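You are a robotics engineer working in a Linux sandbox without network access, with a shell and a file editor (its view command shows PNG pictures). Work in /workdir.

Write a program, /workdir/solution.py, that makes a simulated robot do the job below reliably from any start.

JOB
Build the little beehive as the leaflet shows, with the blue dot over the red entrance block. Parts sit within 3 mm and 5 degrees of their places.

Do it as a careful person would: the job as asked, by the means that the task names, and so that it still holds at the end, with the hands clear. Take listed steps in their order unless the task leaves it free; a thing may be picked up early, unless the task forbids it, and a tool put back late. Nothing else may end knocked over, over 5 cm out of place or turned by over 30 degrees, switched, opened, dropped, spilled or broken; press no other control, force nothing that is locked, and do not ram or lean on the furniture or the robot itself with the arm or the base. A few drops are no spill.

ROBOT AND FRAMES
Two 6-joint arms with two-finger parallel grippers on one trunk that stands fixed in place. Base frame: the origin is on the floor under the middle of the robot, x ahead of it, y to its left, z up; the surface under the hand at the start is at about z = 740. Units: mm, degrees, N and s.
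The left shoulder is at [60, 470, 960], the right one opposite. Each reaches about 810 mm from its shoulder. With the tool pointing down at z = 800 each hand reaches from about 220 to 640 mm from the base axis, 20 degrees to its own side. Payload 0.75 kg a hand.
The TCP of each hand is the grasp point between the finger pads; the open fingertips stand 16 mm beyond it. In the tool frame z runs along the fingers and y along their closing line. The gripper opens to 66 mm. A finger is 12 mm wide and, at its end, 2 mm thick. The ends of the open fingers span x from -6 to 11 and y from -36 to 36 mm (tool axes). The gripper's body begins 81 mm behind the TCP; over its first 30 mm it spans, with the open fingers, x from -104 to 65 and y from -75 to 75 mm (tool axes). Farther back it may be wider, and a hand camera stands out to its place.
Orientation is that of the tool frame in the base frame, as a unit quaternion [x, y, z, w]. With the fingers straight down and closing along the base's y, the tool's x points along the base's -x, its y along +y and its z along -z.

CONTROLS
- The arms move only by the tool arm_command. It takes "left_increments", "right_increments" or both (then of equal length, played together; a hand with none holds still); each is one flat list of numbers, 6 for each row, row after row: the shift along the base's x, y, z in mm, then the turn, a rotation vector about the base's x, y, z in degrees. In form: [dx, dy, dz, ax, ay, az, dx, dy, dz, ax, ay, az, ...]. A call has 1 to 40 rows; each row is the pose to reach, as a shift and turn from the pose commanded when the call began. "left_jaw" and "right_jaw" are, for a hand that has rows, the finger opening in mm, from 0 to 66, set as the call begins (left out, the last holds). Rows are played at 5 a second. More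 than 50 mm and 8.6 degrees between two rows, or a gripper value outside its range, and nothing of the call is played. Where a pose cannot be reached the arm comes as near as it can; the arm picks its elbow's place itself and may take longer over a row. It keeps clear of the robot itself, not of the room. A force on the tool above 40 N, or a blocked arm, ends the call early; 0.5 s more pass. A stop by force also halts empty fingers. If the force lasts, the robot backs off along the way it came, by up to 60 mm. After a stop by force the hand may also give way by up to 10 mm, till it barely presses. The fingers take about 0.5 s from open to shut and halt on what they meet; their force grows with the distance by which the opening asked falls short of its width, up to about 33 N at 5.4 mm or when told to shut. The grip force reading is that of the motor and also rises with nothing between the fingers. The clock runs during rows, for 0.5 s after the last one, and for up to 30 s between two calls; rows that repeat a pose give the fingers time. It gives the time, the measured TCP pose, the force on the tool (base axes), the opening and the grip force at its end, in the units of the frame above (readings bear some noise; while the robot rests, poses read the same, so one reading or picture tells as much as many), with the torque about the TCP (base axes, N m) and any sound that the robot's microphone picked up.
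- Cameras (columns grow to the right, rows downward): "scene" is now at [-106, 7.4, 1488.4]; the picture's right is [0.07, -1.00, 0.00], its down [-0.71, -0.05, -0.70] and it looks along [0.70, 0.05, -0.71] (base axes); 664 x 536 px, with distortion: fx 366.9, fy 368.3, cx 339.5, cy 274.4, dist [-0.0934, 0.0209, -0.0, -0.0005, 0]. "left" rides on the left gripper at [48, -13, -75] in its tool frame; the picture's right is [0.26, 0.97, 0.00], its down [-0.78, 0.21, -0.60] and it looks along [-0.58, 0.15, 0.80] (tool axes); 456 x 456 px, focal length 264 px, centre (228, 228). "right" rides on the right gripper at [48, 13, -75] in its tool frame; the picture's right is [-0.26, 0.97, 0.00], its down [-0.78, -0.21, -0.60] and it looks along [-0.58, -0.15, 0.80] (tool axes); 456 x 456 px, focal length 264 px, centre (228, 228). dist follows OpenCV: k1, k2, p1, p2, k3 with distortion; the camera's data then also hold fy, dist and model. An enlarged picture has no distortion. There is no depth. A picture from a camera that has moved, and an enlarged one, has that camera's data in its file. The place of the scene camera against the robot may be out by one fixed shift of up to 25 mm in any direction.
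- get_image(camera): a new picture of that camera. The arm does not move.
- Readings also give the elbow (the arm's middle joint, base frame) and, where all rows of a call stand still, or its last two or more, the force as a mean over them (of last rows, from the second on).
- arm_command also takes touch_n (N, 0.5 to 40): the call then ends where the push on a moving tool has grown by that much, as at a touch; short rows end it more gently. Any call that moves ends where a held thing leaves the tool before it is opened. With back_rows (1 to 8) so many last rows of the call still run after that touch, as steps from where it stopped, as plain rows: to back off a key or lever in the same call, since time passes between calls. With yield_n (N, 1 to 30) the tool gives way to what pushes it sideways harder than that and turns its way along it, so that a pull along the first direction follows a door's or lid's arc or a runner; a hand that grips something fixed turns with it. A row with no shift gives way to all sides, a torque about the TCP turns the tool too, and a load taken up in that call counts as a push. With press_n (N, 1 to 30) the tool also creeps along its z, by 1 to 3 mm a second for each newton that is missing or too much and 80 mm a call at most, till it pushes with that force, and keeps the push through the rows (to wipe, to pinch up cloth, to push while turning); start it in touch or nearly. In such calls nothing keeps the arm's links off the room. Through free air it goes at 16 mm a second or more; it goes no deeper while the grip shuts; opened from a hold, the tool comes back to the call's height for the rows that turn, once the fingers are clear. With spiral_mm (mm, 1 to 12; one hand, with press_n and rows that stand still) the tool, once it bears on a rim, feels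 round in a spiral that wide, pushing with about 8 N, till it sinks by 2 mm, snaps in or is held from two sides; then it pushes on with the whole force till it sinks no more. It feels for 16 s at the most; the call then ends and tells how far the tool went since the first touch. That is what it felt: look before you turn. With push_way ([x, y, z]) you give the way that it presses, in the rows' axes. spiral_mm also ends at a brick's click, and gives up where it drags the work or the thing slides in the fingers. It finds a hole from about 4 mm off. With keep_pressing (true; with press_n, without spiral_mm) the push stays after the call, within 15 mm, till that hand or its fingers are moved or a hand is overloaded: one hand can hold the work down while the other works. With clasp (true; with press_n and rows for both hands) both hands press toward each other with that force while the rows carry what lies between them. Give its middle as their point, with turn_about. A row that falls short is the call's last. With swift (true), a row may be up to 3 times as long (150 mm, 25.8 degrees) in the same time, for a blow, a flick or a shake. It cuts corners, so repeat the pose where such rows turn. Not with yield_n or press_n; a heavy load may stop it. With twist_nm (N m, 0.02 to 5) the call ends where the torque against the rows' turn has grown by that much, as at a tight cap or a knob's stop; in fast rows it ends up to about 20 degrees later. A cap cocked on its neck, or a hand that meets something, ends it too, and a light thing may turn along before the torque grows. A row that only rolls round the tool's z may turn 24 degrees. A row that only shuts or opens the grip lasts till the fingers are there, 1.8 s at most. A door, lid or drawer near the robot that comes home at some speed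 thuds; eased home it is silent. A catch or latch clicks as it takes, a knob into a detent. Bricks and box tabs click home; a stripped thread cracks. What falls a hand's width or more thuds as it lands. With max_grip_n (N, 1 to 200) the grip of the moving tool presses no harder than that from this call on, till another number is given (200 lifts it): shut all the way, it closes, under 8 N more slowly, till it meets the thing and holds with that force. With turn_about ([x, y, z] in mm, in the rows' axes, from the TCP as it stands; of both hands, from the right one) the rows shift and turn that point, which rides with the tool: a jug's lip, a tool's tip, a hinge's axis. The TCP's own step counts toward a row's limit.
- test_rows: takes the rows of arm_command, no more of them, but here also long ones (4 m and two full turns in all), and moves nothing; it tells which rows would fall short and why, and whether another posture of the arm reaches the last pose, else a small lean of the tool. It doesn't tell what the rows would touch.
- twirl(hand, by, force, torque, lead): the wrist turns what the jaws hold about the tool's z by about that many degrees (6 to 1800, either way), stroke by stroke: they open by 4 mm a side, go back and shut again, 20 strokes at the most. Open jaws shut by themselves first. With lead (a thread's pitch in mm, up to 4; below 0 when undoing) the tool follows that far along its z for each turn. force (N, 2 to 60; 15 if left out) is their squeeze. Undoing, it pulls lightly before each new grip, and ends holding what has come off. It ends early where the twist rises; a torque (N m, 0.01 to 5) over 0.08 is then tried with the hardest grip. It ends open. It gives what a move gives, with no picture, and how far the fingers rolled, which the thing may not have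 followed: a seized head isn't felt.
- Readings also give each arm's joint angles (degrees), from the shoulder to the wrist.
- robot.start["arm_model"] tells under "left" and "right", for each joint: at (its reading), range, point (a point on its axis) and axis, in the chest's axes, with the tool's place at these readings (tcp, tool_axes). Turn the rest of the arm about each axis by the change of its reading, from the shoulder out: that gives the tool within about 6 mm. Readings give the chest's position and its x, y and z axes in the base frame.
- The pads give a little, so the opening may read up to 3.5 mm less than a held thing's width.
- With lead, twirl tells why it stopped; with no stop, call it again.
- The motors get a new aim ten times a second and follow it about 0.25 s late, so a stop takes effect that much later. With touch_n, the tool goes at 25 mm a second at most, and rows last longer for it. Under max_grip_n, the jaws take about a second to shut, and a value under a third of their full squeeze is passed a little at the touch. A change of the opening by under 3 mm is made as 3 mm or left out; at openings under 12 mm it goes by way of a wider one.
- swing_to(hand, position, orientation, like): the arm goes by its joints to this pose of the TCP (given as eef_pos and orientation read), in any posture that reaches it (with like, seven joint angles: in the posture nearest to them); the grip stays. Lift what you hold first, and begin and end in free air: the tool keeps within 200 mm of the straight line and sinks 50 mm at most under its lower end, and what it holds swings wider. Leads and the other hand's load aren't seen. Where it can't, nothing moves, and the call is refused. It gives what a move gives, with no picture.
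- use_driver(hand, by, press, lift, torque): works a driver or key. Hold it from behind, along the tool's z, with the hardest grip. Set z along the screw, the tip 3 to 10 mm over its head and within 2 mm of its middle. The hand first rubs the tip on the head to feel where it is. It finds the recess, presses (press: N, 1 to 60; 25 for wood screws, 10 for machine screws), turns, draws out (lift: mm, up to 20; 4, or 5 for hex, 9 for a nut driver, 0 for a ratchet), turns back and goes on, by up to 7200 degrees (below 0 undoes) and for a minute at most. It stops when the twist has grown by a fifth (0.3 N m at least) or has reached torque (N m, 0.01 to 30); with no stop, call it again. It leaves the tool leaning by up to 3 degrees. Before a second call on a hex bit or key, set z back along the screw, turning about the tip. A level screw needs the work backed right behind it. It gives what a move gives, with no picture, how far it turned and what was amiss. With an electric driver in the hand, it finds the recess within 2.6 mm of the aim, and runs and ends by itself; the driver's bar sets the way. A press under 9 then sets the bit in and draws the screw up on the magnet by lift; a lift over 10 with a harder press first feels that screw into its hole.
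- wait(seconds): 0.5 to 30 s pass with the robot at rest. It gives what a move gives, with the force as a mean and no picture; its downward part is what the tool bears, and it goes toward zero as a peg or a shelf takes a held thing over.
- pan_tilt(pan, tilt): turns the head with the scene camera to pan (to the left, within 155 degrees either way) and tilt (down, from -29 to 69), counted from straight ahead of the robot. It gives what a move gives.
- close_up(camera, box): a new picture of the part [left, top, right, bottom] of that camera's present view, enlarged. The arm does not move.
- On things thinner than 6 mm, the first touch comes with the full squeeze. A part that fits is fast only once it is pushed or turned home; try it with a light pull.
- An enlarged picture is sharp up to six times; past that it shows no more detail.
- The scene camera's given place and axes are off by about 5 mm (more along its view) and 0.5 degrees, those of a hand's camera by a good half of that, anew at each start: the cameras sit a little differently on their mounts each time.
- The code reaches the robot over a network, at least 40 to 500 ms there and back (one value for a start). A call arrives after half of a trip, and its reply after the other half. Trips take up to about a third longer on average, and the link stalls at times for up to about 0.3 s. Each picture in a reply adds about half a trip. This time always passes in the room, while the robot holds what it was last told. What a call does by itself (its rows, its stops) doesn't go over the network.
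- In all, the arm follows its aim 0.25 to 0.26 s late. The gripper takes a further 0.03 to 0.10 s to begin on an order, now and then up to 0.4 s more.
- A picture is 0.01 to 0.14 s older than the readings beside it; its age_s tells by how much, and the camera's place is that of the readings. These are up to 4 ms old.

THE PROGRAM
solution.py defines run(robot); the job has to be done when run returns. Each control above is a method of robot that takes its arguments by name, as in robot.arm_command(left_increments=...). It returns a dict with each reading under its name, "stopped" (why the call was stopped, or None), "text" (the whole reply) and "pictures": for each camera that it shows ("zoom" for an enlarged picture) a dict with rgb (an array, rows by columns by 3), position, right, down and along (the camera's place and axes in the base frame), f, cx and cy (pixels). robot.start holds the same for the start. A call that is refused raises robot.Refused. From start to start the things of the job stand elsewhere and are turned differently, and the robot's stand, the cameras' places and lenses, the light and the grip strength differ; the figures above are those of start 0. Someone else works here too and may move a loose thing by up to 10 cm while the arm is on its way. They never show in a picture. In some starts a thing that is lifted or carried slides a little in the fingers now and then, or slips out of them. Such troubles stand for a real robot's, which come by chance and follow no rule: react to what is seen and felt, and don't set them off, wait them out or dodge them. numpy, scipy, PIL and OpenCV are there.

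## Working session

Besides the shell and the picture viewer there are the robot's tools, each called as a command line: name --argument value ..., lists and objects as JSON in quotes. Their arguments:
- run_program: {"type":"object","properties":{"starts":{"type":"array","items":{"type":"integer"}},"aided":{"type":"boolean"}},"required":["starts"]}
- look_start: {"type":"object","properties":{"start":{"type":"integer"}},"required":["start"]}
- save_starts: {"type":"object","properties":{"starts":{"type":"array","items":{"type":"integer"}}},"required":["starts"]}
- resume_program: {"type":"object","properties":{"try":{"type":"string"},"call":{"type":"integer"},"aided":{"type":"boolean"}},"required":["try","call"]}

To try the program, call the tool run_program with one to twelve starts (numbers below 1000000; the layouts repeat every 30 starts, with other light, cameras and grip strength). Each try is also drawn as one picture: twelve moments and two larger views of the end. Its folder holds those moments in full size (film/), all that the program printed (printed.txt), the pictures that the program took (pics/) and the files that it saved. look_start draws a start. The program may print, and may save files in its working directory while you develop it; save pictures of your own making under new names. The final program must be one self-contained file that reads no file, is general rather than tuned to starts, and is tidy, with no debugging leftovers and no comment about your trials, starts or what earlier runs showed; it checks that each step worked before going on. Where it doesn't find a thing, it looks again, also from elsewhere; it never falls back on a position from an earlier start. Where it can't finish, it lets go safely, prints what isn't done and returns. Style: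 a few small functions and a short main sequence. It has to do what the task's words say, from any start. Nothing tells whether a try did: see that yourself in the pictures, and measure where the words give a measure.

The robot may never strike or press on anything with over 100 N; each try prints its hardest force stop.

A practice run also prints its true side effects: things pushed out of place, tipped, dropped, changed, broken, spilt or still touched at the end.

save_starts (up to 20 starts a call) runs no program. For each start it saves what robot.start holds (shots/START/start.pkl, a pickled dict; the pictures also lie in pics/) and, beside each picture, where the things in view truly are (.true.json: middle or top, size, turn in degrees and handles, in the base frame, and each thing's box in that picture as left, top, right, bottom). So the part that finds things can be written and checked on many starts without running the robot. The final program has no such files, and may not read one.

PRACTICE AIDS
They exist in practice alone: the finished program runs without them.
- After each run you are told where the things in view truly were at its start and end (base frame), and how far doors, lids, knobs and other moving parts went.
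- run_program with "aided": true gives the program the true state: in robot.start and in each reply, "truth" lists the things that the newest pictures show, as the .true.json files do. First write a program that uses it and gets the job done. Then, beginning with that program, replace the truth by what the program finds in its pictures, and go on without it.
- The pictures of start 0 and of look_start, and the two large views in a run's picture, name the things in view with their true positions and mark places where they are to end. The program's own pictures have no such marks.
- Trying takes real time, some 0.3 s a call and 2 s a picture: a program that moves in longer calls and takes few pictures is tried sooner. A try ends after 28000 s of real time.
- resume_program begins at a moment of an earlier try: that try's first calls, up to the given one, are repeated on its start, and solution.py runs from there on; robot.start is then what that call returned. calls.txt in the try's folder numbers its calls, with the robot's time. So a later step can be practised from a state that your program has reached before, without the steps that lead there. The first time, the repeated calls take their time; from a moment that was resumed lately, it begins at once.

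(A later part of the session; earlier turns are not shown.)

```bash
cd /workdir && ls -la . src runs | head -120
```

```text
.:
total 76
drwxr-xr-x  7 agent agent 4096 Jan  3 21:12 .
drwxr-xr-x 22 root  root  4096 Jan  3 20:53 ..
-rw-r--r--  1 agent agent  479 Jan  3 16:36 an1.py
-rw-r--r--  1 agent agent 1420 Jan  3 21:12 ba.py
-rw-r--r--  1 agent agent 1468 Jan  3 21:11 ba_f.py
-rw-r--r--  1 agent agent 4831 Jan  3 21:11 dev.py
-rw-r--r--  1 agent agent  746 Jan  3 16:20 lay.py
-rw-r--r--  1 agent agent  309 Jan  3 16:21 mont.py
drwxr-xr-x  2 agent agent 4096 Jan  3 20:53 pics
drwxr-xr-x 11 agent agent 4096 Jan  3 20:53 runs
drwxr-xr-x 32 agent agent 4096 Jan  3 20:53 shots
-rw-r--r--  1 agent agent 6242 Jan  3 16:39 solution.py
drwxr-xr-x  2 agent agent 4096 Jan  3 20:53 src
drwxr-xr-x  3 agent agent 4096 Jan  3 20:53 start0
-rw-r--r--  1 agent agent  646 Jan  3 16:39 t1.py
-rw-r--r--  1 agent agent 1712 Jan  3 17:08 tri.py

runs:
total 44
drwxr-xr-x 11 agent agent 4096 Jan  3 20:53 .
drwxr-xr-x  7 agent agent 4096 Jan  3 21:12 ..
drwxr-xr-x  3 agent agent 4096 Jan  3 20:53 002_start1
drwxr-xr-x  2 agent agent 4096 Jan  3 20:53 004_start0
drwxr-xr-x  2 agent agent 4096 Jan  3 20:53 005_start0
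drwxr-xr-x  2 agent agent 4096 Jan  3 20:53 006_start12
drwxr-xr-x  2 agent agent 4096 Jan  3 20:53 006_start2
drwxr-xr-x  2 agent agent 4096 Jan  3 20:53 006_start5
drwxr-xr-x  2 agent agent 4096 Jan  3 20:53 007_start12
drwxr-xr-x  2 agent agent 4096 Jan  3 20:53 007_start2
drwxr-xr-x  2 agent agent 4096 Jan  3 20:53 007_start7

src:
total 60
drwxr-xr-x 2 agent agent  4096 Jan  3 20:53 .
drwxr-xr-x 7 agent agent  4096 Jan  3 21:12 ..
-rw-r--r-- 1 agent agent  1579 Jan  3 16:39 a_geom.py
-rw-r--r-- 1 agent agent  4224 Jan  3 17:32 b_shape.py
-rw-r--r-- 1 agent agent 12411 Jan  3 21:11 d_vision.py
-rw-r--r-- 1 agent agent  3552 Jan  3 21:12 dims.py
-rw-r--r-- 1 agent agent  1336 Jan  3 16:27 e1.py
-rw-r--r-- 1 agent agent  2023 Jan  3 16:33 e2.py
-rw-r--r-- 1 agent agent  3030 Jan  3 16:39 e3.py
-rw-r--r-- 1 agent agent  1736 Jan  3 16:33 exp0.py
-rw-r--r-- 1 agent agent  1476 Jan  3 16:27 kin0.py
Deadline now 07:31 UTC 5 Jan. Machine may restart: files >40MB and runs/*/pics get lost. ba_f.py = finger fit
```

```bash
cd /workdir && cat src/a_geom.py src/b_shape.py src/dims.py
```

```text
"""Builds the little beehive.

Every part has a solid model. Its edges are fitted to the pictures of the three cameras, and the
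arms are steered by the fitted place of the held part against the hive.
"""
from itertools import combinations, product

import cv2
import numpy as np
from scipy.spatial import ConvexHull
from scipy.spatial.transform import Rotation

inv, norm = np.linalg.inv, np.linalg.norm
RNG = np.random.default_rng(0)
TABLE_Z = 740.0


class Trouble(Exception):
    """A step did not work out."""


# ---------------------------------------------------------------- poses (4 x 4, mm and degrees)

def pose(shift=(0, 0, 0), turn=(0, 0, 0)):
    T = np.eye(4)
    T[:3, :3] = cv2.Rodrigues(np.radians(np.asarray(turn, float)))[0]
    T[:3, 3] = shift
    return T


def move(x=0, y=0, z=0):
    return pose((x, y, z))


def rx(angle):
    return pose(turn=(angle, 0, 0))


def ry(angle):
    return pose(turn=(0, angle, 0))


def rz(angle):
    return pose(turn=(0, 0, angle))


def apply(T, points):
    return np.asarray(points, float) @ T[:3, :3].T + T[:3, 3]


def twist(T):
    """Shift and rotation vector of a pose."""
    return np.r_[T[:3, 3], Rotation.from_matrix(T[:3, :3]).as_rotvec(degrees=True)]


def gap(A, B):
    """Distance and angle between two poses."""
    t = twist(inv(A) @ B)
    return norm(t[:3]), norm(t[3:])


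def yaw_of(T):
    return np.degrees(np.arctan2(T[1, 0], T[0, 0]))


def lean_of(T):
    return np.degrees(np.arccos(np.clip(T[2, 2], -1, 1)))


def unit(v):
    return v / np.maximum(norm(v, axis=-1, keepdims=True), 1e-9)


# ---------------------------------------------------------------- solid models

TABLE, WOOD, WHITE, RED, BLUE, GREEN, GREY, COMB, ROBOT = range(9)
COLOURS = np.log([(125, 88, 62), (240, 190, 125), (235, 232, 222), (205, 45, 35), (60, 125, 205),
                  (90, 140, 100), (120, 120, 125), (190, 150, 40), (65, 65, 65)])


class Shape:
    """A union of convex solids, each given as (material, corner points)."""

    def __init__(self, solids):
        faces, ends, sides, count = [], [], [], 0
        for _, points in solids:
            planes = ConvexHull(points).equations
            on = np.abs(points @ planes[:, :3].T + planes[:, 3]) < 1e-3
            first = np.unique(on, axis=1, return_index=True)[1]
            planes, on = planes[first], on[:, first]
            faces.append(planes)
            for i, j in combinations(range(len(points)), 2):
                if (on[i] & on[j]).sum() == 2:
                    ends.append((count + i, count + j))
                    sides.append(planes[on[i] & on[j], :3])
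            count += len(points)
        most = max(map(len, faces))
        self.planes = np.array([np.resize(f, (most, 4)) for f in faces], np.float32)
        self.materials = np.array([m for m, _ in solids])
        self.centres = np.array([(p.min(0) + p.max(0)) / 2 for _, p in solids])
        self.radii = np.array([norm(p.max(0) - p.min(0)) / 2 for _, p in solids])
        self.corners, self.ends = np.vstack([p for _, p in solids]), np.array(ends)
        self.edges, self.sides = self.corners[self.ends], np.array(sides)
        self.low, self.high = self.corners.min(0), self.corners.max(0)

    def cast(self, origin, rays):
        """Distance, surface normal and material where each ray first meets the shape."""
        distance, normal = np.full(len(rays), np.inf), np.zeros((len(rays), 3))
        material = np.zeros(len(rays), int)
        centres = self.centres - origin
        ray, solid = np.nonzero((rays @ centres.T) ** 2 > (centres ** 2).sum(1) - self.radii ** 2)
        planes = self.planes[solid]
        slope = np.einsum('nfk,nk->nf', planes[..., :3], rays[ray].astype(np.float32)) + 1e-9
        t = -(self.planes[..., :3] @ origin + self.planes[..., 3])[solid] / slope
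        enter = np.where(slope < 0, t, -np.inf)
        near = enter.max(1)
        hit = np.flatnonzero((near < np.where(slope > 0, t, np.inf).min(1)) & (near > 0))
        hit = hit[np.argsort(-near[hit])]
        distance[ray[hit]] = near[hit]
        normal[ray[hit]] = planes[hit, enter[hit].argmax(1), :3]
        material[ray[hit]] = self.materials[solid[hit]]
        return distance, normal, material

    def clearance(self, points):
        """A lower bound for the distance of each point from the shape."""
        flat = self.planes.reshape(-1, 4)
        heights = points.astype(np.float32) @ flat[:, :3].T + flat[:, 3]
        return heights.reshape(len(points), *self.planes.shape[:2]).max(2).min(1)

    def outline(self, step):
        """Points along all edges, and the edge that each lies on."""
        counts = np.ceil(norm(self.edges[:, 1] - self.edges[:, 0], axis=1) / step).astype(int)
        edge = np.repeat(np.arange(len(counts)), counts)
        share = (np.arange(len(edge)) - np.repeat(np.cumsum(counts) - counts, counts) + 0.5) / counts[edge]
        start, end = self.edges[edge, 0], self.edges[edge, 1]
        return start + share[:, None] * (end - start), edge


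def cuboid(material, xs, ys, zs):
    """A single number stands for the span from minus to plus that number."""
    spans = [(-s, s) if np.isscalar(s) else s for s in (xs, ys, zs)]
    return material, np.array(list(product(*spans)), float)


def prism(material, axis, span, profile):
    """A profile in the other two axes, drawn out over a span along the given axis."""
    return material, np.array([np.insert(np.array(p, float), axis, s) for s in span for p in profile])


def mirrored(axis, *solids):
    flip = np.where(np.arange(3) == axis, -1, 1)
    return list(solids) + [(material, points * flip) for material, points in solids]


def circle(radius, count, u=0, v=0):
    return [(u + radius * np.cos(a), v + radius * np.sin(a)) for a in np.arange(count) * 2 * np.pi / count]


D=dict(px=116,pyb=74,pyf=95,pz0=10,pz1=22,rz=37,rw=15,rwx=11,gapx=31,railz=25,rail0=47,rail1=49,rail2=66,rail3=68,gx=108,gy=66,gt=2,gl=24,gz=43,gf=6,gtop=52,footx0=70,footx1=92,
 wall=8,ew=10,ly=50,lz=85,g0=50,g1=57,t0=-95,tp=28.5,tw=2.5,tz1=89,tz2=92,dotz=45,dotr=20,
 fb=8,fbody=6,fy=48,tabx=4,taby=14,tabz=14,fs=7,
 sy=49,sz=15,sb=10,
 dw=3,dd=2,
 cz=6,kr=10,
 ridge=10,rz0=58,eave=22,skz=19,gab=116,rt=3,rx=122.5,ry=82.5,skx=117,sky=75,peak=62,
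 bn=14,bz=7,
 fx0=-1.5,fx1=8.4,ftz=16,ft=1.65,fy0=0,fcx=19.5,fcy=6.05,fex=20.7,fey=25.4,fhx=-26.9,fhy=6.76,humpx=28,
 slot=7,sx=103,sslot=4,rb=12)
def models(D):
    d=type('o',(),D)
    def guide(axis,at,span):
        return [prism(GREY,1-axis,span,[(at,d.pz1),(at+d.gt,d.pz1),(at,d.gz),(at+d.gt,d.gz)]),prism(GREY,1-axis,span,[(at,d.gz),(at+d.gt,d.gz),(at+d.gf,d.gtop),(at+d.gt+d.gf,d.gtop-1)])]
    M={}
    M['floor']=[cuboid(WOOD,d.px,(-d.pyf,d.pyb),(d.pz0,d.pz1)),cuboid(WOOD,107,(65-d.rw,65),(d.pz1,d.rz)),
       cuboid(WOOD,d.gapx,(-d.rail1,-d.rail0),(d.pz1,d.railz)),cuboid(WOOD,d.gapx,(-d.rail3,-d.rail2),(d.pz1,d.railz)),
       *mirrored(0,cuboid(WOOD,(d.gapx,107),(-65,d.rw-65),(d.pz1,d.rz)),cuboid(WOOD,(107-d.rwx,107),65-d.rw,(d.pz1,d.rz)),
         *mirrored(1,*guide(0,d.gx,(d.gy-d.gl,d.gy)),*guide(1,d.gy,(d.gx-d.gl,d.gx))))]
    teeth=[prism(WOOD,1,(d.ly,65-d.wall),[(x-d.tw,d.lz),(x+d.tw,d.lz),(x-d.tw,d.tz1),(x+d.tw,d.tz1),(x,d.tz2)]) for x in d.t0+d.tp*np.arange(6)]
    M['box']=[*mirrored(0,cuboid(WHITE,(107-d.ew,107),65-d.wall,(0,110))),*mirrored(1,cuboid(WHITE,107,(65-d.wall,65),(0,110)),
       cuboid(WOOD,(d.ew-107,d.g0),(d.ly,65-d.wall),(0,d.lz)),cuboid(WOOD,(d.g1,107-d.ew),(d.ly,65-d.wall),(0,d.lz)),*teeth),
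       prism(BLUE,1,(-65.4,-65),circle(d.dotr,16,0,d.dotz))]
    fz=102-d.tabz-d.fb
    M['frame']=[cuboid(WOOD,10,56.5,(fz,fz+d.fb)),cuboid(WOOD,d.tabx,d.taby,(fz+d.fb,102)),*mirrored(1,cuboid(WOOD,d.fbody,(d.fy-d.fs,d.fy),(0,fz))),
       cuboid(WOOD,d.fbody,d.fy-d.fs,(0,d.fs)),cuboid(COMB,1.5,d.fy-d.fs,(d.fs,fz))]
    M['screen']=[cuboid(GREY,2.5,57,(d.sz,123)),cuboid(GREY,2.5,d.sy,(0,d.sz))]
    M['feeder']=[*mirrored(0,cuboid(BLUE,(18-d.dw,18),48,(0,114))),*mirrored(1,cuboid(BLUE,18-d.dw,(48-d.dw,48),(0,114))),cuboid(BLUE,18-d.dw,d.dd,(0,114))]
    M['board']=[cuboid(WOOD,107,65,(0,d.cz)),prism(WOOD,2,(d.cz,28),circle(d.kr,12))]
    M['roof']=[cuboid(GREEN,d.rx,d.ridge,(d.rz0,76)),*mirrored(1,prism(GREEN,0,(-d.rx,d.rx),[(0,d.peak),(d.ry,d.eave),(d.ry-1.2,d.eave-d.rt),(0,d.peak-d.rt)])),cuboid(WOOD,d.skx,d.sky,(0,d.skz)),prism(WOOD,0,(-d.gab,d.gab),[(-d.sky,d.skz),(d.sky,d.skz),(0,d.peak-d.rt-1)])]
    M['block']=[cuboid(RED,30,7.5,(d.bz,15.5)),*mirrored(0,cuboid(RED,(d.bn,30),7.5,(0,d.bz)))]
    cuts=[-120]+[x+k*d.slot for x in (-100,-60,-20,20,60) for k in (-1,1)]+[100-d.sslot,100+d.sslot,120]
    M['rack']=[cuboid(GREY,120,60,(0,d.rb))]+[cuboid(GREY,cuts[k:k+2],60,(d.rb,30)) for k in range(0,14,2)]
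    tip=[(x,y,d.ftz) for x in (d.fx0,d.fx1) for y in (d.fy0,d.fy0+d.ft)]
    M['finger+']=[(ROBOT,np.array(tip+[(d.fcx,d.fcy,-41.4),(d.fex,d.fey,-42.4),(d.fhx,d.fhy,-58.4),(-16.4,27,-58.4)],float))]
    M['knuckle+']=[cuboid(ROBOT,(-26,d.humpx),(5,27),(-62,-45)),cuboid(ROBOT,(-20,23),(7,32),(-81,-62))]
    M['knuckle-']=[(m,p*[1,-1,1]) for m,p in M['knuckle+']]
    M['finger-']=[(m,p*[1,-1,1]) for m,p in M['finger+']]
    M['hand']=[cuboid(ROBOT,(-24,26),75,(-108,-81)),cuboid(ROBOT,(30,65),24,(-100,-68)),cuboid(ROBOT,(-112,-60),25,(-150,-85)),cuboid(ROBOT,(-60,28),32,(-140,-100)),cuboid(ROBOT,36,36,(-225,-140))]
    return M
```

```bash
cd /workdir && cat src/d_vision.py dev.py ba.py
```

```text
# ---------------------------------------------------------------- fitting models to pictures

class Body:
    """Something with a pose, fixed to a parent body or to the room."""

    def __init__(self, name, shape=None, local=np.eye(4), parent=None):
        self.name, self.shape, self.local, self.parent = name, shape, local.copy(), parent

    @property
    def pose(self):
        return self.local if self.parent is None else self.parent.pose @ self.local

    @pose.setter
    def pose(self, T):
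        self.local = T if self.parent is None else inv(self.parent.pose) @ T

    def attach(self, parent):
        T = self.pose
        self.parent = parent
        self.pose = T

    def rides_on(self, other):
        return self is other or (self.parent is not None and self.parent.rides_on(other))

    @property
    def middle(self):
        return apply(self.pose, (self.shape.low + self.shape.high) / 2)


def cast(bodies, origin, rays):
    """Distance, normal and material of what each ray meets first, else of the table."""
    distance = (TABLE_Z - 3 - origin[2]) / np.minimum(rays[:, 2], -1e-3)
    normal, material = np.tile([0., 0., 1.], (len(rays), 1)), np.full(len(rays), TABLE)
    for body in bodies:
        T = body.pose
        d, n, m = body.shape.cast(apply(inv(T), origin), rays @ T[:3, :3])
        nearer = d < distance
        distance[nearer], normal[nearer], material[nearer] = d[nearer], n[nearer] @ T[:3, :3].T, m[nearer]
    return distance, normal, material


class View:
    """A picture together with the camera body that took it."""

    def __init__(self, picture, camera):
        self.rgb, self.camera, self.f = picture['rgb'], camera, picture['f']
        self.centre = np.array([picture['cx'], picture['cy']]) - 0.5
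        self.size = np.array(self.rgb.shape[1::-1])
        self.log = np.log(self.rgb.astype(np.float32) + 20)
        self.smooth = cv2.GaussianBlur(self.log, (0, 0), 0.7)

    def project(self, points):
        p = apply(inv(self.camera.pose), points)
        depth = np.maximum(p[..., 2], 1)
        return self.centre + self.f * p[..., :2] / depth[..., None], depth

    def rays(self, pixels):
        return unit(np.c_[(pixels - self.centre) / self.f, np.ones(len(pixels))]) @ self.camera.pose[:3, :3].T

    def shows(self, pixels, margin=4):
        return ((pixels > margin) & (pixels < self.size - 1 - margin)).all(-1)

    def gradient(self, scale):
        """Steps of colour to the right and downward at this scale, and their squared size."""
        image = cv2.GaussianBlur(self.log, (0, 0), scale)
        gx, gy = (cv2.Sobel(image, -1, k, 1 - k, scale=0.3 * scale) for k in (1, 0))
        return gx, gy, (gx ** 2 + gy ** 2) @ np.ones(3, np.float32)


def lookup(image, pixels):
    flat = pixels.reshape(len(pixels), -1, 2).astype(np.float32)
    values = cv2.remap(image, flat, None, cv2.INTER_LINEAR, borderMode=cv2.BORDER_REPLICATE)
    return values.reshape(pixels.shape[:-1] + image.shape[2:])


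class Edges:
    """Points on those edges of a body that a view should show, with the change of colour across them."""

    def __init__(self, view, body, bodies, spacing=7):
        self.view, self.body = view, body
        T, eye, shape = body.pose, view.camera.pose[:3, 3], body.shape
        step = np.clip(spacing * norm(body.middle - eye) / view.f, 1.5, 8)
        local, edge = shape.outline(step)
        pixels, depth = view.project(apply(T, local))
        facing = np.einsum('nsk,nk->ns', shape.sides[edge], unit(apply(inv(T), eye) - local))
        crease = np.einsum('nk,nk->n', shape.sides[edge, 0], shape.sides[edge, 1]) < 0.8
        keep = view.shows(pixels) & (depth > 20) & (facing.max(1) > 0) & (crease | (facing.min(1) < 0))
        local, edge, pixels, depth = local[keep], edge[keep], pixels[keep], depth[keep]
        ahead = local + 0.1 * unit(shape.edges[edge, 1] - shape.edges[edge, 0])
        along = view.project(apply(T, ahead))[0] - pixels
        across = unit(along) @ [[0, 1], [-1, 0]]
        offsets = np.array([0, -1.5, 1.5, -6, 6])[:, None, None]
        rays = view.rays((pixels + offsets * across).reshape(-1, 2))
        distance, normal, material = (a.reshape(5, len(local), *a.shape[1:]) for a in cast(bodies, eye, rays))
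        reach = norm(apply(T, local) - eye, axis=1)
        hidden = distance[0] < reach - 0.7
        if shape.materials[0] != ROBOT:
            hidden |= ((material == ROBOT) & (distance < reach - 4)).any(0)
        flat = (material[1] == material[2]) & ((normal[1] * normal[2]).sum(1) > 0.95)
        keep = ~hidden & ~flat & (norm(along, axis=1) > 0.03 * view.f / depth)
        change = COLOURS[material[2]] - COLOURS[material[1]]
        lit = np.where(change.mean(1) > 0, normal[2, :, 2], normal[1, :, 2]) > 0.6
        hue = change - change.mean(1, keepdims=True)
        sure = lit & (np.abs(change.mean(1)) > 0.4)
        change = np.where(sure[:, None], change, hue * (norm(hue, axis=1, keepdims=True) > 0.6))
        self.local, self.edge, self.across = local[keep], edge[keep], across[keep]
        self.change = unit(change[keep]).astype(np.float32)
        self.plain = norm(change[keep], axis=1) == 0
        self.faint = (material[1] == material[2])[keep]
        self.scale = view.f / depth[keep]

    def __len__(self):
        return len(self.local)

    def pixels(self):
        return self.view.project(apply(self.body.pose, self.local))[0]

    def slopes(self, free):
        """How the pixels move with the six coordinates of each free body."""
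        camera, points = self.view.camera.pose, apply(self.body.pose, self.local)
        p = apply(inv(camera), points)
        to_pixels = (np.eye(2, 3) - (p[:, :2] / p[:, 2:])[..., None] * [0, 0, 1]) @ camera[:3, :3].T
        to_pixels *= self.view.f / p[:, 2, None, None]
        blocks = []
        for body in free:
            T, sign = body.pose, self.body.rides_on(body) - self.view.camera.rides_on(body)
            turning = np.radians(np.cross(T[:3, :3].T, (points - T[:3, 3])[:, None])).transpose(0, 2, 1)
            blocks += [sign * to_pixels @ T[:3, :3], sign * to_pixels @ turning]
        return np.concatenate(blocks, axis=2)

    def strength(self, steps, index=slice(None)):
        """How well steps of colour (point, ..., 3) across the edges agree with the expected ones."""
        spread = (slice(None),) + (None,) * (steps.ndim - 2)
        signed = np.einsum('n...k,nk->n...', steps, self.change[index])
        return np.where(self.plain[index][spread], np.sqrt(np.einsum('...k,...k', steps, steps)), signed)

    def measure(self, reach):
        """Offset of the most likely edge in the picture from each point, and how clear that edge is."""
        offsets = np.arange(-reach - 2, reach + 2.1, 0.5)
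        line = self.pixels()[:, None] + offsets[:, None] * self.across[:, None]
        along = (self.across @ [[0, 1], [-1, 0]])[:, None]
        profile = sum(lookup(self.view.smooth, line + k * along) for k in (-2, 0, 2)) / 3
        s = self.strength(profile[:, 4:] - profile[:, :-4])
        peak = (s[:, 1:-1] >= s[:, :-2]) & (s[:, 1:-1] > s[:, 2:])
        clear = np.maximum(s[:, 1:-1], 0) ** 2
        clear = peak * clear / (clear + np.where(self.faint, 0.05, 0.2)[:, None] ** 2)
        best = (clear * np.exp(-0.7 * (offsets[3:-3] / reach) ** 2)).argmax(1)
        row = np.arange(len(best))
        a, b, c = s[row, best], s[row, best + 1], s[row, best + 2]
        fine = np.clip((c - a) / (2 * (2 * b - a - c) + 1e-9), -0.5, 0.5)
        return offsets[3:-3][best] + 0.5 * fine, clear[row, best]


def shift_bodies(free, coordinates):
    for body, c in zip(free, coordinates.reshape(-1, 6)):
        body.local = body.local @ pose(c[:3], c[3:])


def edges_of(views, targets, bodies):
    found = [Edges(view, body, bodies) for view in views for body in targets]
    return [e for e in found if len(e) >= 5]


def agreement(e, index, offsets, stride):
    """How well the picture shows each edge point at each pixel offset, from 0 to 1."""
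    image = e.view.gradient(max(1.0, 0.55 * stride))
    where = e.pixels()[index, None, None] + offsets
    gx, gy = lookup(image[0], where), lookup(image[1], where)
    across = e.across[index, None, None].astype(np.float32)
    s = np.maximum(e.strength(gx * across[..., :1] + gy * across[..., 1:], index), 0)
    noise = np.where(e.faint[index], 0.06, 0.25)[:, None, None]
    share = s ** 2 / (lookup(image[2], where) + noise ** 2)
    return np.where(e.view.shows(where, 1), share ** 2, 0.1) * np.where(e.plain[index], 0.6, 1)[:, None, None]


def search(views, targets, bodies, free, count=260, half=20):
    """Coarse fit: a swarm of guesses within the spreads in `free` climbs to the best agreement."""
    edges = edges_of(views, targets, bodies)
    if not edges:
        return
    spread = np.concatenate(list(free.values())).astype(float)
    shares = np.sqrt([len(e) for e in edges])
    maps, slopes, weights = [], [], []
    for e, share in zip(edges, shares / shares.sum()):
        index = RNG.permutation(len(e))[:int(share * count) + 1]
        J = e.slopes(free)[index] * spread
        stride = np.clip(2.8 * np.median(norm(J, axis=2).max(1)) / half, 1, 9)
        grid = np.stack(np.meshgrid(*[np.arange(-half, half + 1)] * 2), -1)
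        maps.append(agreement(e, index, grid * stride, stride))
        slopes.append(J / stride)
        weights.append(np.full(len(index), share / len(index)))
    active = spread > 0
    maps, J, weights = np.vstack(maps).astype(np.float32), np.vstack(slopes)[..., active], np.hstack(weights)
    J = J.transpose(1, 2, 0).astype(np.float32)
    stiffness = np.einsum('pan,pbn->ab', J, J) / len(maps)
    size, start = 2 * half + 1, np.arange(len(maps)) * (2 * half + 1) ** 2

    def score(guesses, field):
        u, v = (np.clip(guesses.astype(np.float32) @ j + half + 0.5, 0, size - 1).astype(np.int32) for j in J)
        return field[start + v * size + u] @ weights - 0.006 * (guesses ** 2).sum(1)

    swarm = 1.15 * RNG.standard_normal((3000, active.sum()))
    for width, kept in ((3, 60), (2, 30), (1, 12), (0.5, 4)):
        widened = cv2.dilate(maps.reshape(-1, size), np.ones((3, 3) if width > 1 else (1, 1)))
        field = cv2.GaussianBlur(widened, (0, 0), 0.6 * width).ravel()
        values = score(swarm, field)
        order = np.argsort(-values)[:kept]
        swarm, values = swarm[order], values[order]
        stride = np.linalg.cholesky(inv(stiffness * len(stiffness) / width ** 2 + 9 * np.eye(len(stiffness))))
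        for _ in range(8):
            tries = swarm[:, None] + RNG.standard_normal((kept, 480 // kept, len(stride))) @ stride.T
            scores = score(tries.reshape(-1, len(stride)), field).reshape(kept, -1)
            better = scores.max(1) > values
            swarm[better], values[better] = tries[better, scores.argmax(1)[better]], scores.max(1)[better]
    best = np.zeros(len(spread))
    best[active] = swarm[values.argmax()]
    shift_bodies(free, best * spread)


def refine(views, targets, bodies, free, anchors, reaches=(6, 4, 3)):
    """Fine fit by robust least squares. Gives the edges with their support, and the covariance."""
    spread = np.concatenate(list(free.values())).astype(float)
    edges = edges_of(views, targets, bodies)
    stiffness = np.eye(len(spread))
    for reach in reaches if edges else ():
        offset, clear = np.hstack([e.measure(reach) for e in edges])
        J = np.vstack([np.einsum('np,npk->nk', e.across, e.slopes(free)) for e in edges]) * spread
        noise = np.hstack([np.hypot(0.35, 0.2 * e.scale) for e in edges])
        crowd = np.hstack([1 + np.bincount(e.edge)[e.edge] / 4 for e in edges])
        away = np.hstack([twist(inv(anchors[b]) @ b.local) for b in free]) / np.maximum(spread, 1e-9) * (spread > 0)
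        step = np.zeros(len(spread))
        for width in (reach / 2, reach / 4, 0, 0):
            miss = (offset - J @ step) / np.maximum(width, 1.5 * noise)
            weight = clear / (1 + miss ** 2) ** 2 / noise ** 2 / crowd
            stiffness = J.T @ (J * weight[:, None]) + np.eye(len(spread))
            step = np.linalg.solve(stiffness, J.T @ (weight * offset) - away)
        shift_bodies(free, step * spread)
    for e in edges:
        offset, clear = e.measure(3)
        e.support = clear * np.exp(-0.5 * (offset / np.hypot(0.9, 0.45 * e.scale)) ** 2)
    return edges, inv(stiffness) * np.outer(spread, spread)


import pickle,json,time,sys,os
from PIL import Image
for f in ('a_geom','b_shape','d_vision','dims'): exec(open(f'/workdir/src/{f}.py').read())
np.set_printoptions(precision=2,suppress=True,linewidth=170)
def campose(p):
    T=np.eye(4); T[:3,:3]=Rotation.from_matrix(np.array([p['right'],p['down'],p['along']]).T).as_matrix(); T[:3,3]=p['position']; return T
def truth(s):
    th={}
    for c in ['scene','left','right']:
        for t in json.load(open(f'/workdir/shots/{s%30}/pics/000_{c}.true.json'))['things']: th[(t['name'],tuple(t['centre']))]=t
    return list(th.values())
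def true_bodies(s,SH):
    B=[]
    for t in truth(s):
        n=t['name'].split()[-1]
        if n not in SH: continue
        sh=SH[n]; T=move(*t['centre'])@rz(t['yaw'])@move(*(-(sh.low+sh.high)/2)); T[2,3]=t['foot_top_z'][0]
        if n=='screen': T=T@ry(4)@move(-4.3,0,0)
        B.append(Body(n,sh,T))
    return B
def overlay(view,edges,k=1,wire=False):
    im=cv2.resize(view.rgb,None,fx=k,fy=k,interpolation=cv2.INTER_CUBIC).copy()
    for e in edges:
        if e.view is not view: continue
        sup=getattr(e,'support',np.ones(len(e)))
        for p,a,s in zip((e.pixels()+.5)*k-.5,e.across,sup):
            t=np.array([-a[1],a[0]])*1.5*k
            cv2.line(im,tuple(((p-t)*16).astype(int).tolist()),tuple(((p+t)*16).astype(int).tolist()),(0,255,255) if s>.4 else (255,0,255),1,cv2.LINE_AA,4)
    return im
def sheet(ims,n,out='/workdir/pics/a.png'):
    w=max(i.shape[1] for i in ims);h=max(i.shape[0] for i in ims)
    im=np.zeros((h*((len(ims)+n-1)//n),w*n,3),np.uint8)
    for k,i in enumerate(ims): im[h*(k//n):h*(k//n)+i.shape[0],w*(k%n):w*(k%n)+i.shape[1]]=i
    Image.fromarray(im).save(out)
def loadpic(path):
    p=json.load(open(path+'.json')); p['rgb']=np.array(Image.open(path+'.png').convert('RGB')); return p
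MOUNT={'left':pose((48.578,-12.224,-74.888),(-31.136,-23.987,72.418)),'right':pose((47.954,13.596,-74.317),(-25.702,-33.395,100.821))}
def make_hand(SH,hand,T,opening):
    h=Body('hand',SH['hand'],T); cam=Body('cam',None,MOUNT[hand],h)
    return h,cam,[Body('finger+',SH['finger+'],move(y=opening/2),h),Body('finger-',SH['finger-'],move(y=-opening/2),h),Body('knuckle+',SH['knuckle+'],move(y=opening/2),h),Body('knuckle-',SH['knuckle-'],move(y=-opening/2),h)]
def logviews(path):
    "yield (n, camera name, picture, last readings)"
    last=None
    for n,name,kw,r,cmd in pickle.load(open(path,'rb')):
        if 'left_eef_pos' in r: last=r
        for c,p in r['pictures'].items(): yield n,(kw['camera'] if c=='zoom' else c),p,last,c=='zoom'
def adjust(D,keys,groups,rounds=4,reach=(6,5,4,3),sd=3):
    """groups: list of (views, targets, bodies, free, anchors); Schur-eliminates the poses."""
    D0=dict(D)
    for it in range(rounds):
        M=models(D); names={b.name for g in groups for b in g[2]+g[1]}
        SH={k:Shape(M[k]) for k in names}
        dC={n:np.stack([(np.vstack([p for _,p in models({**D,k:D[k]+.01})[n]])-SH[n].corners)/.01 for k in keys],-1) for n in {b.name for g in groups for b in g[1]}}
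        H=np.eye(len(keys))/sd**2; g=np.array([D0[k]-D[k] for k in keys])/sd**2; sup=[]
        for views,targets,bodies,free,anch in groups:
            for b in bodies+targets: b.shape=SH[b.name]
            E,_=refine(views,targets,bodies,free,anch,(reach[min(it,len(reach)-1)],3))
            if not E: continue
            sup.append(np.hstack([e.support for e in E]).mean())
            spread=np.concatenate(list(free.values())).astype(float); A=[];Bm=[];W=[];R=[]
            for e in E:
                rr=reach[min(it,len(reach)-1)]
                off,clear=e.measure(rr); sh=e.body.shape; ends=sh.ends[e.edge]
                t=norm(e.local-sh.corners[ends[:,0]],axis=1)/norm(sh.corners[ends[:,1]]-sh.corners[ends[:,0]],axis=1)
                dl=dC[e.body.name][ends[:,0]]*(1-t)[:,None,None]+dC[e.body.name][ends[:,1]]*t[:,None,None]
                Jb=np.einsum('np,npk->nk',e.across,e.slopes({e.body:0}))[:,:3]
                Bm.append(np.einsum('nk,nkj->nj',Jb,dl)); A.append(np.einsum('np,npk->nk',e.across,e.slopes(free))*spread)
                noise=np.hypot(.35,.2*e.scale); W.append(clear/(1+(off/np.maximum(rr/2,1.5*noise))**2)**2/noise**2/(1+np.bincount(e.edge)[e.edge]/4)); R.append(off)
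            A,Bm,W,R=np.vstack(A),np.vstack(Bm),np.hstack(W),np.hstack(R)
            away=np.hstack([twist(inv(anch[b])@b.local) for b in free])/np.maximum(spread,1e-9)*(spread>0)
            Haa=inv(A.T@(A*W[:,None])+np.eye(len(spread))); Hab=A.T@(Bm*W[:,None])
            H+=Bm.T@(Bm*W[:,None])-Hab.T@Haa@Hab; g+=Bm.T@(W*R)-Hab.T@Haa@(A.T@(W*R)-away)
        st=np.linalg.solve(H,g)
        for k,x in zip(keys,st): D[k]+=x
    print('support',np.round(sup,2))
    print(' '.join(f'{k}={D[k]:.2f}({e:.2f})' for k,e in zip(keys,np.sqrt(np.diag(inv(H))))))
    return D
exec(open('dev.py').read())
SH={k:Shape(v) for k,v in models(D).items()}
def load(run,s,verbose=False):
    B=true_bodies(s,SH); mount={}; out=[]; scene=None; prev=None
    for n,c,p,r,z in logviews(f'runs/{run}_start{s}/log.pkl'):
        if c=='scene':
            if not z or n>12: continue
            cam=Body('cam',None,campose(p)); v=View(p,cam); free={cam:(8,8,8,.5,.5,.5)}; an={cam:cam.local}; F=[]
        else:
            h,cam,F=make_hand(SH,c,campose(p)@inv(MOUNT[c]),r[c+'_opening']); v=View(p,cam)
            if n==0:
                an={cam:cam.local}; fr={cam:(2,2,3.5,.2,.2,.2)}; search([v],F[:2],F,fr); refine([v],F[:2],F,fr,an); mount[c]=cam.local; continue
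            cam.local=mount[c]; free={h:(7,7,7,2.5,2.5,2.5)}; an={h:h.local}
            if z: h.local=prev.copy()
        node=list(free)[0]
        if not z or c=='scene':
            search([v],B,B+F,free); search([v],B,B+F,{node:np.array(free[node])/3})
        E,_=refine([v],B,B+F,free,an); prev=node.local
        sup=np.hstack([e.support for e in E]).mean() if E else 0
        if verbose and not z:
            A=an[node]; print(n,c,(node.local-A)[:3,3],twist(inv(A)@node.local)[3:],round(sup,2),np.delete(r[c+'_joint angles'],2))
        out.append(dict(n=n,c=c,v=v,F=F,free=free,an=an,sup=sup,B=B,E=E,z=z))
    return out
if __name__=='__main__':
    for run,s in (('006',2),('006',5),('007',12)): print(run,s); load(run,s,True)
```

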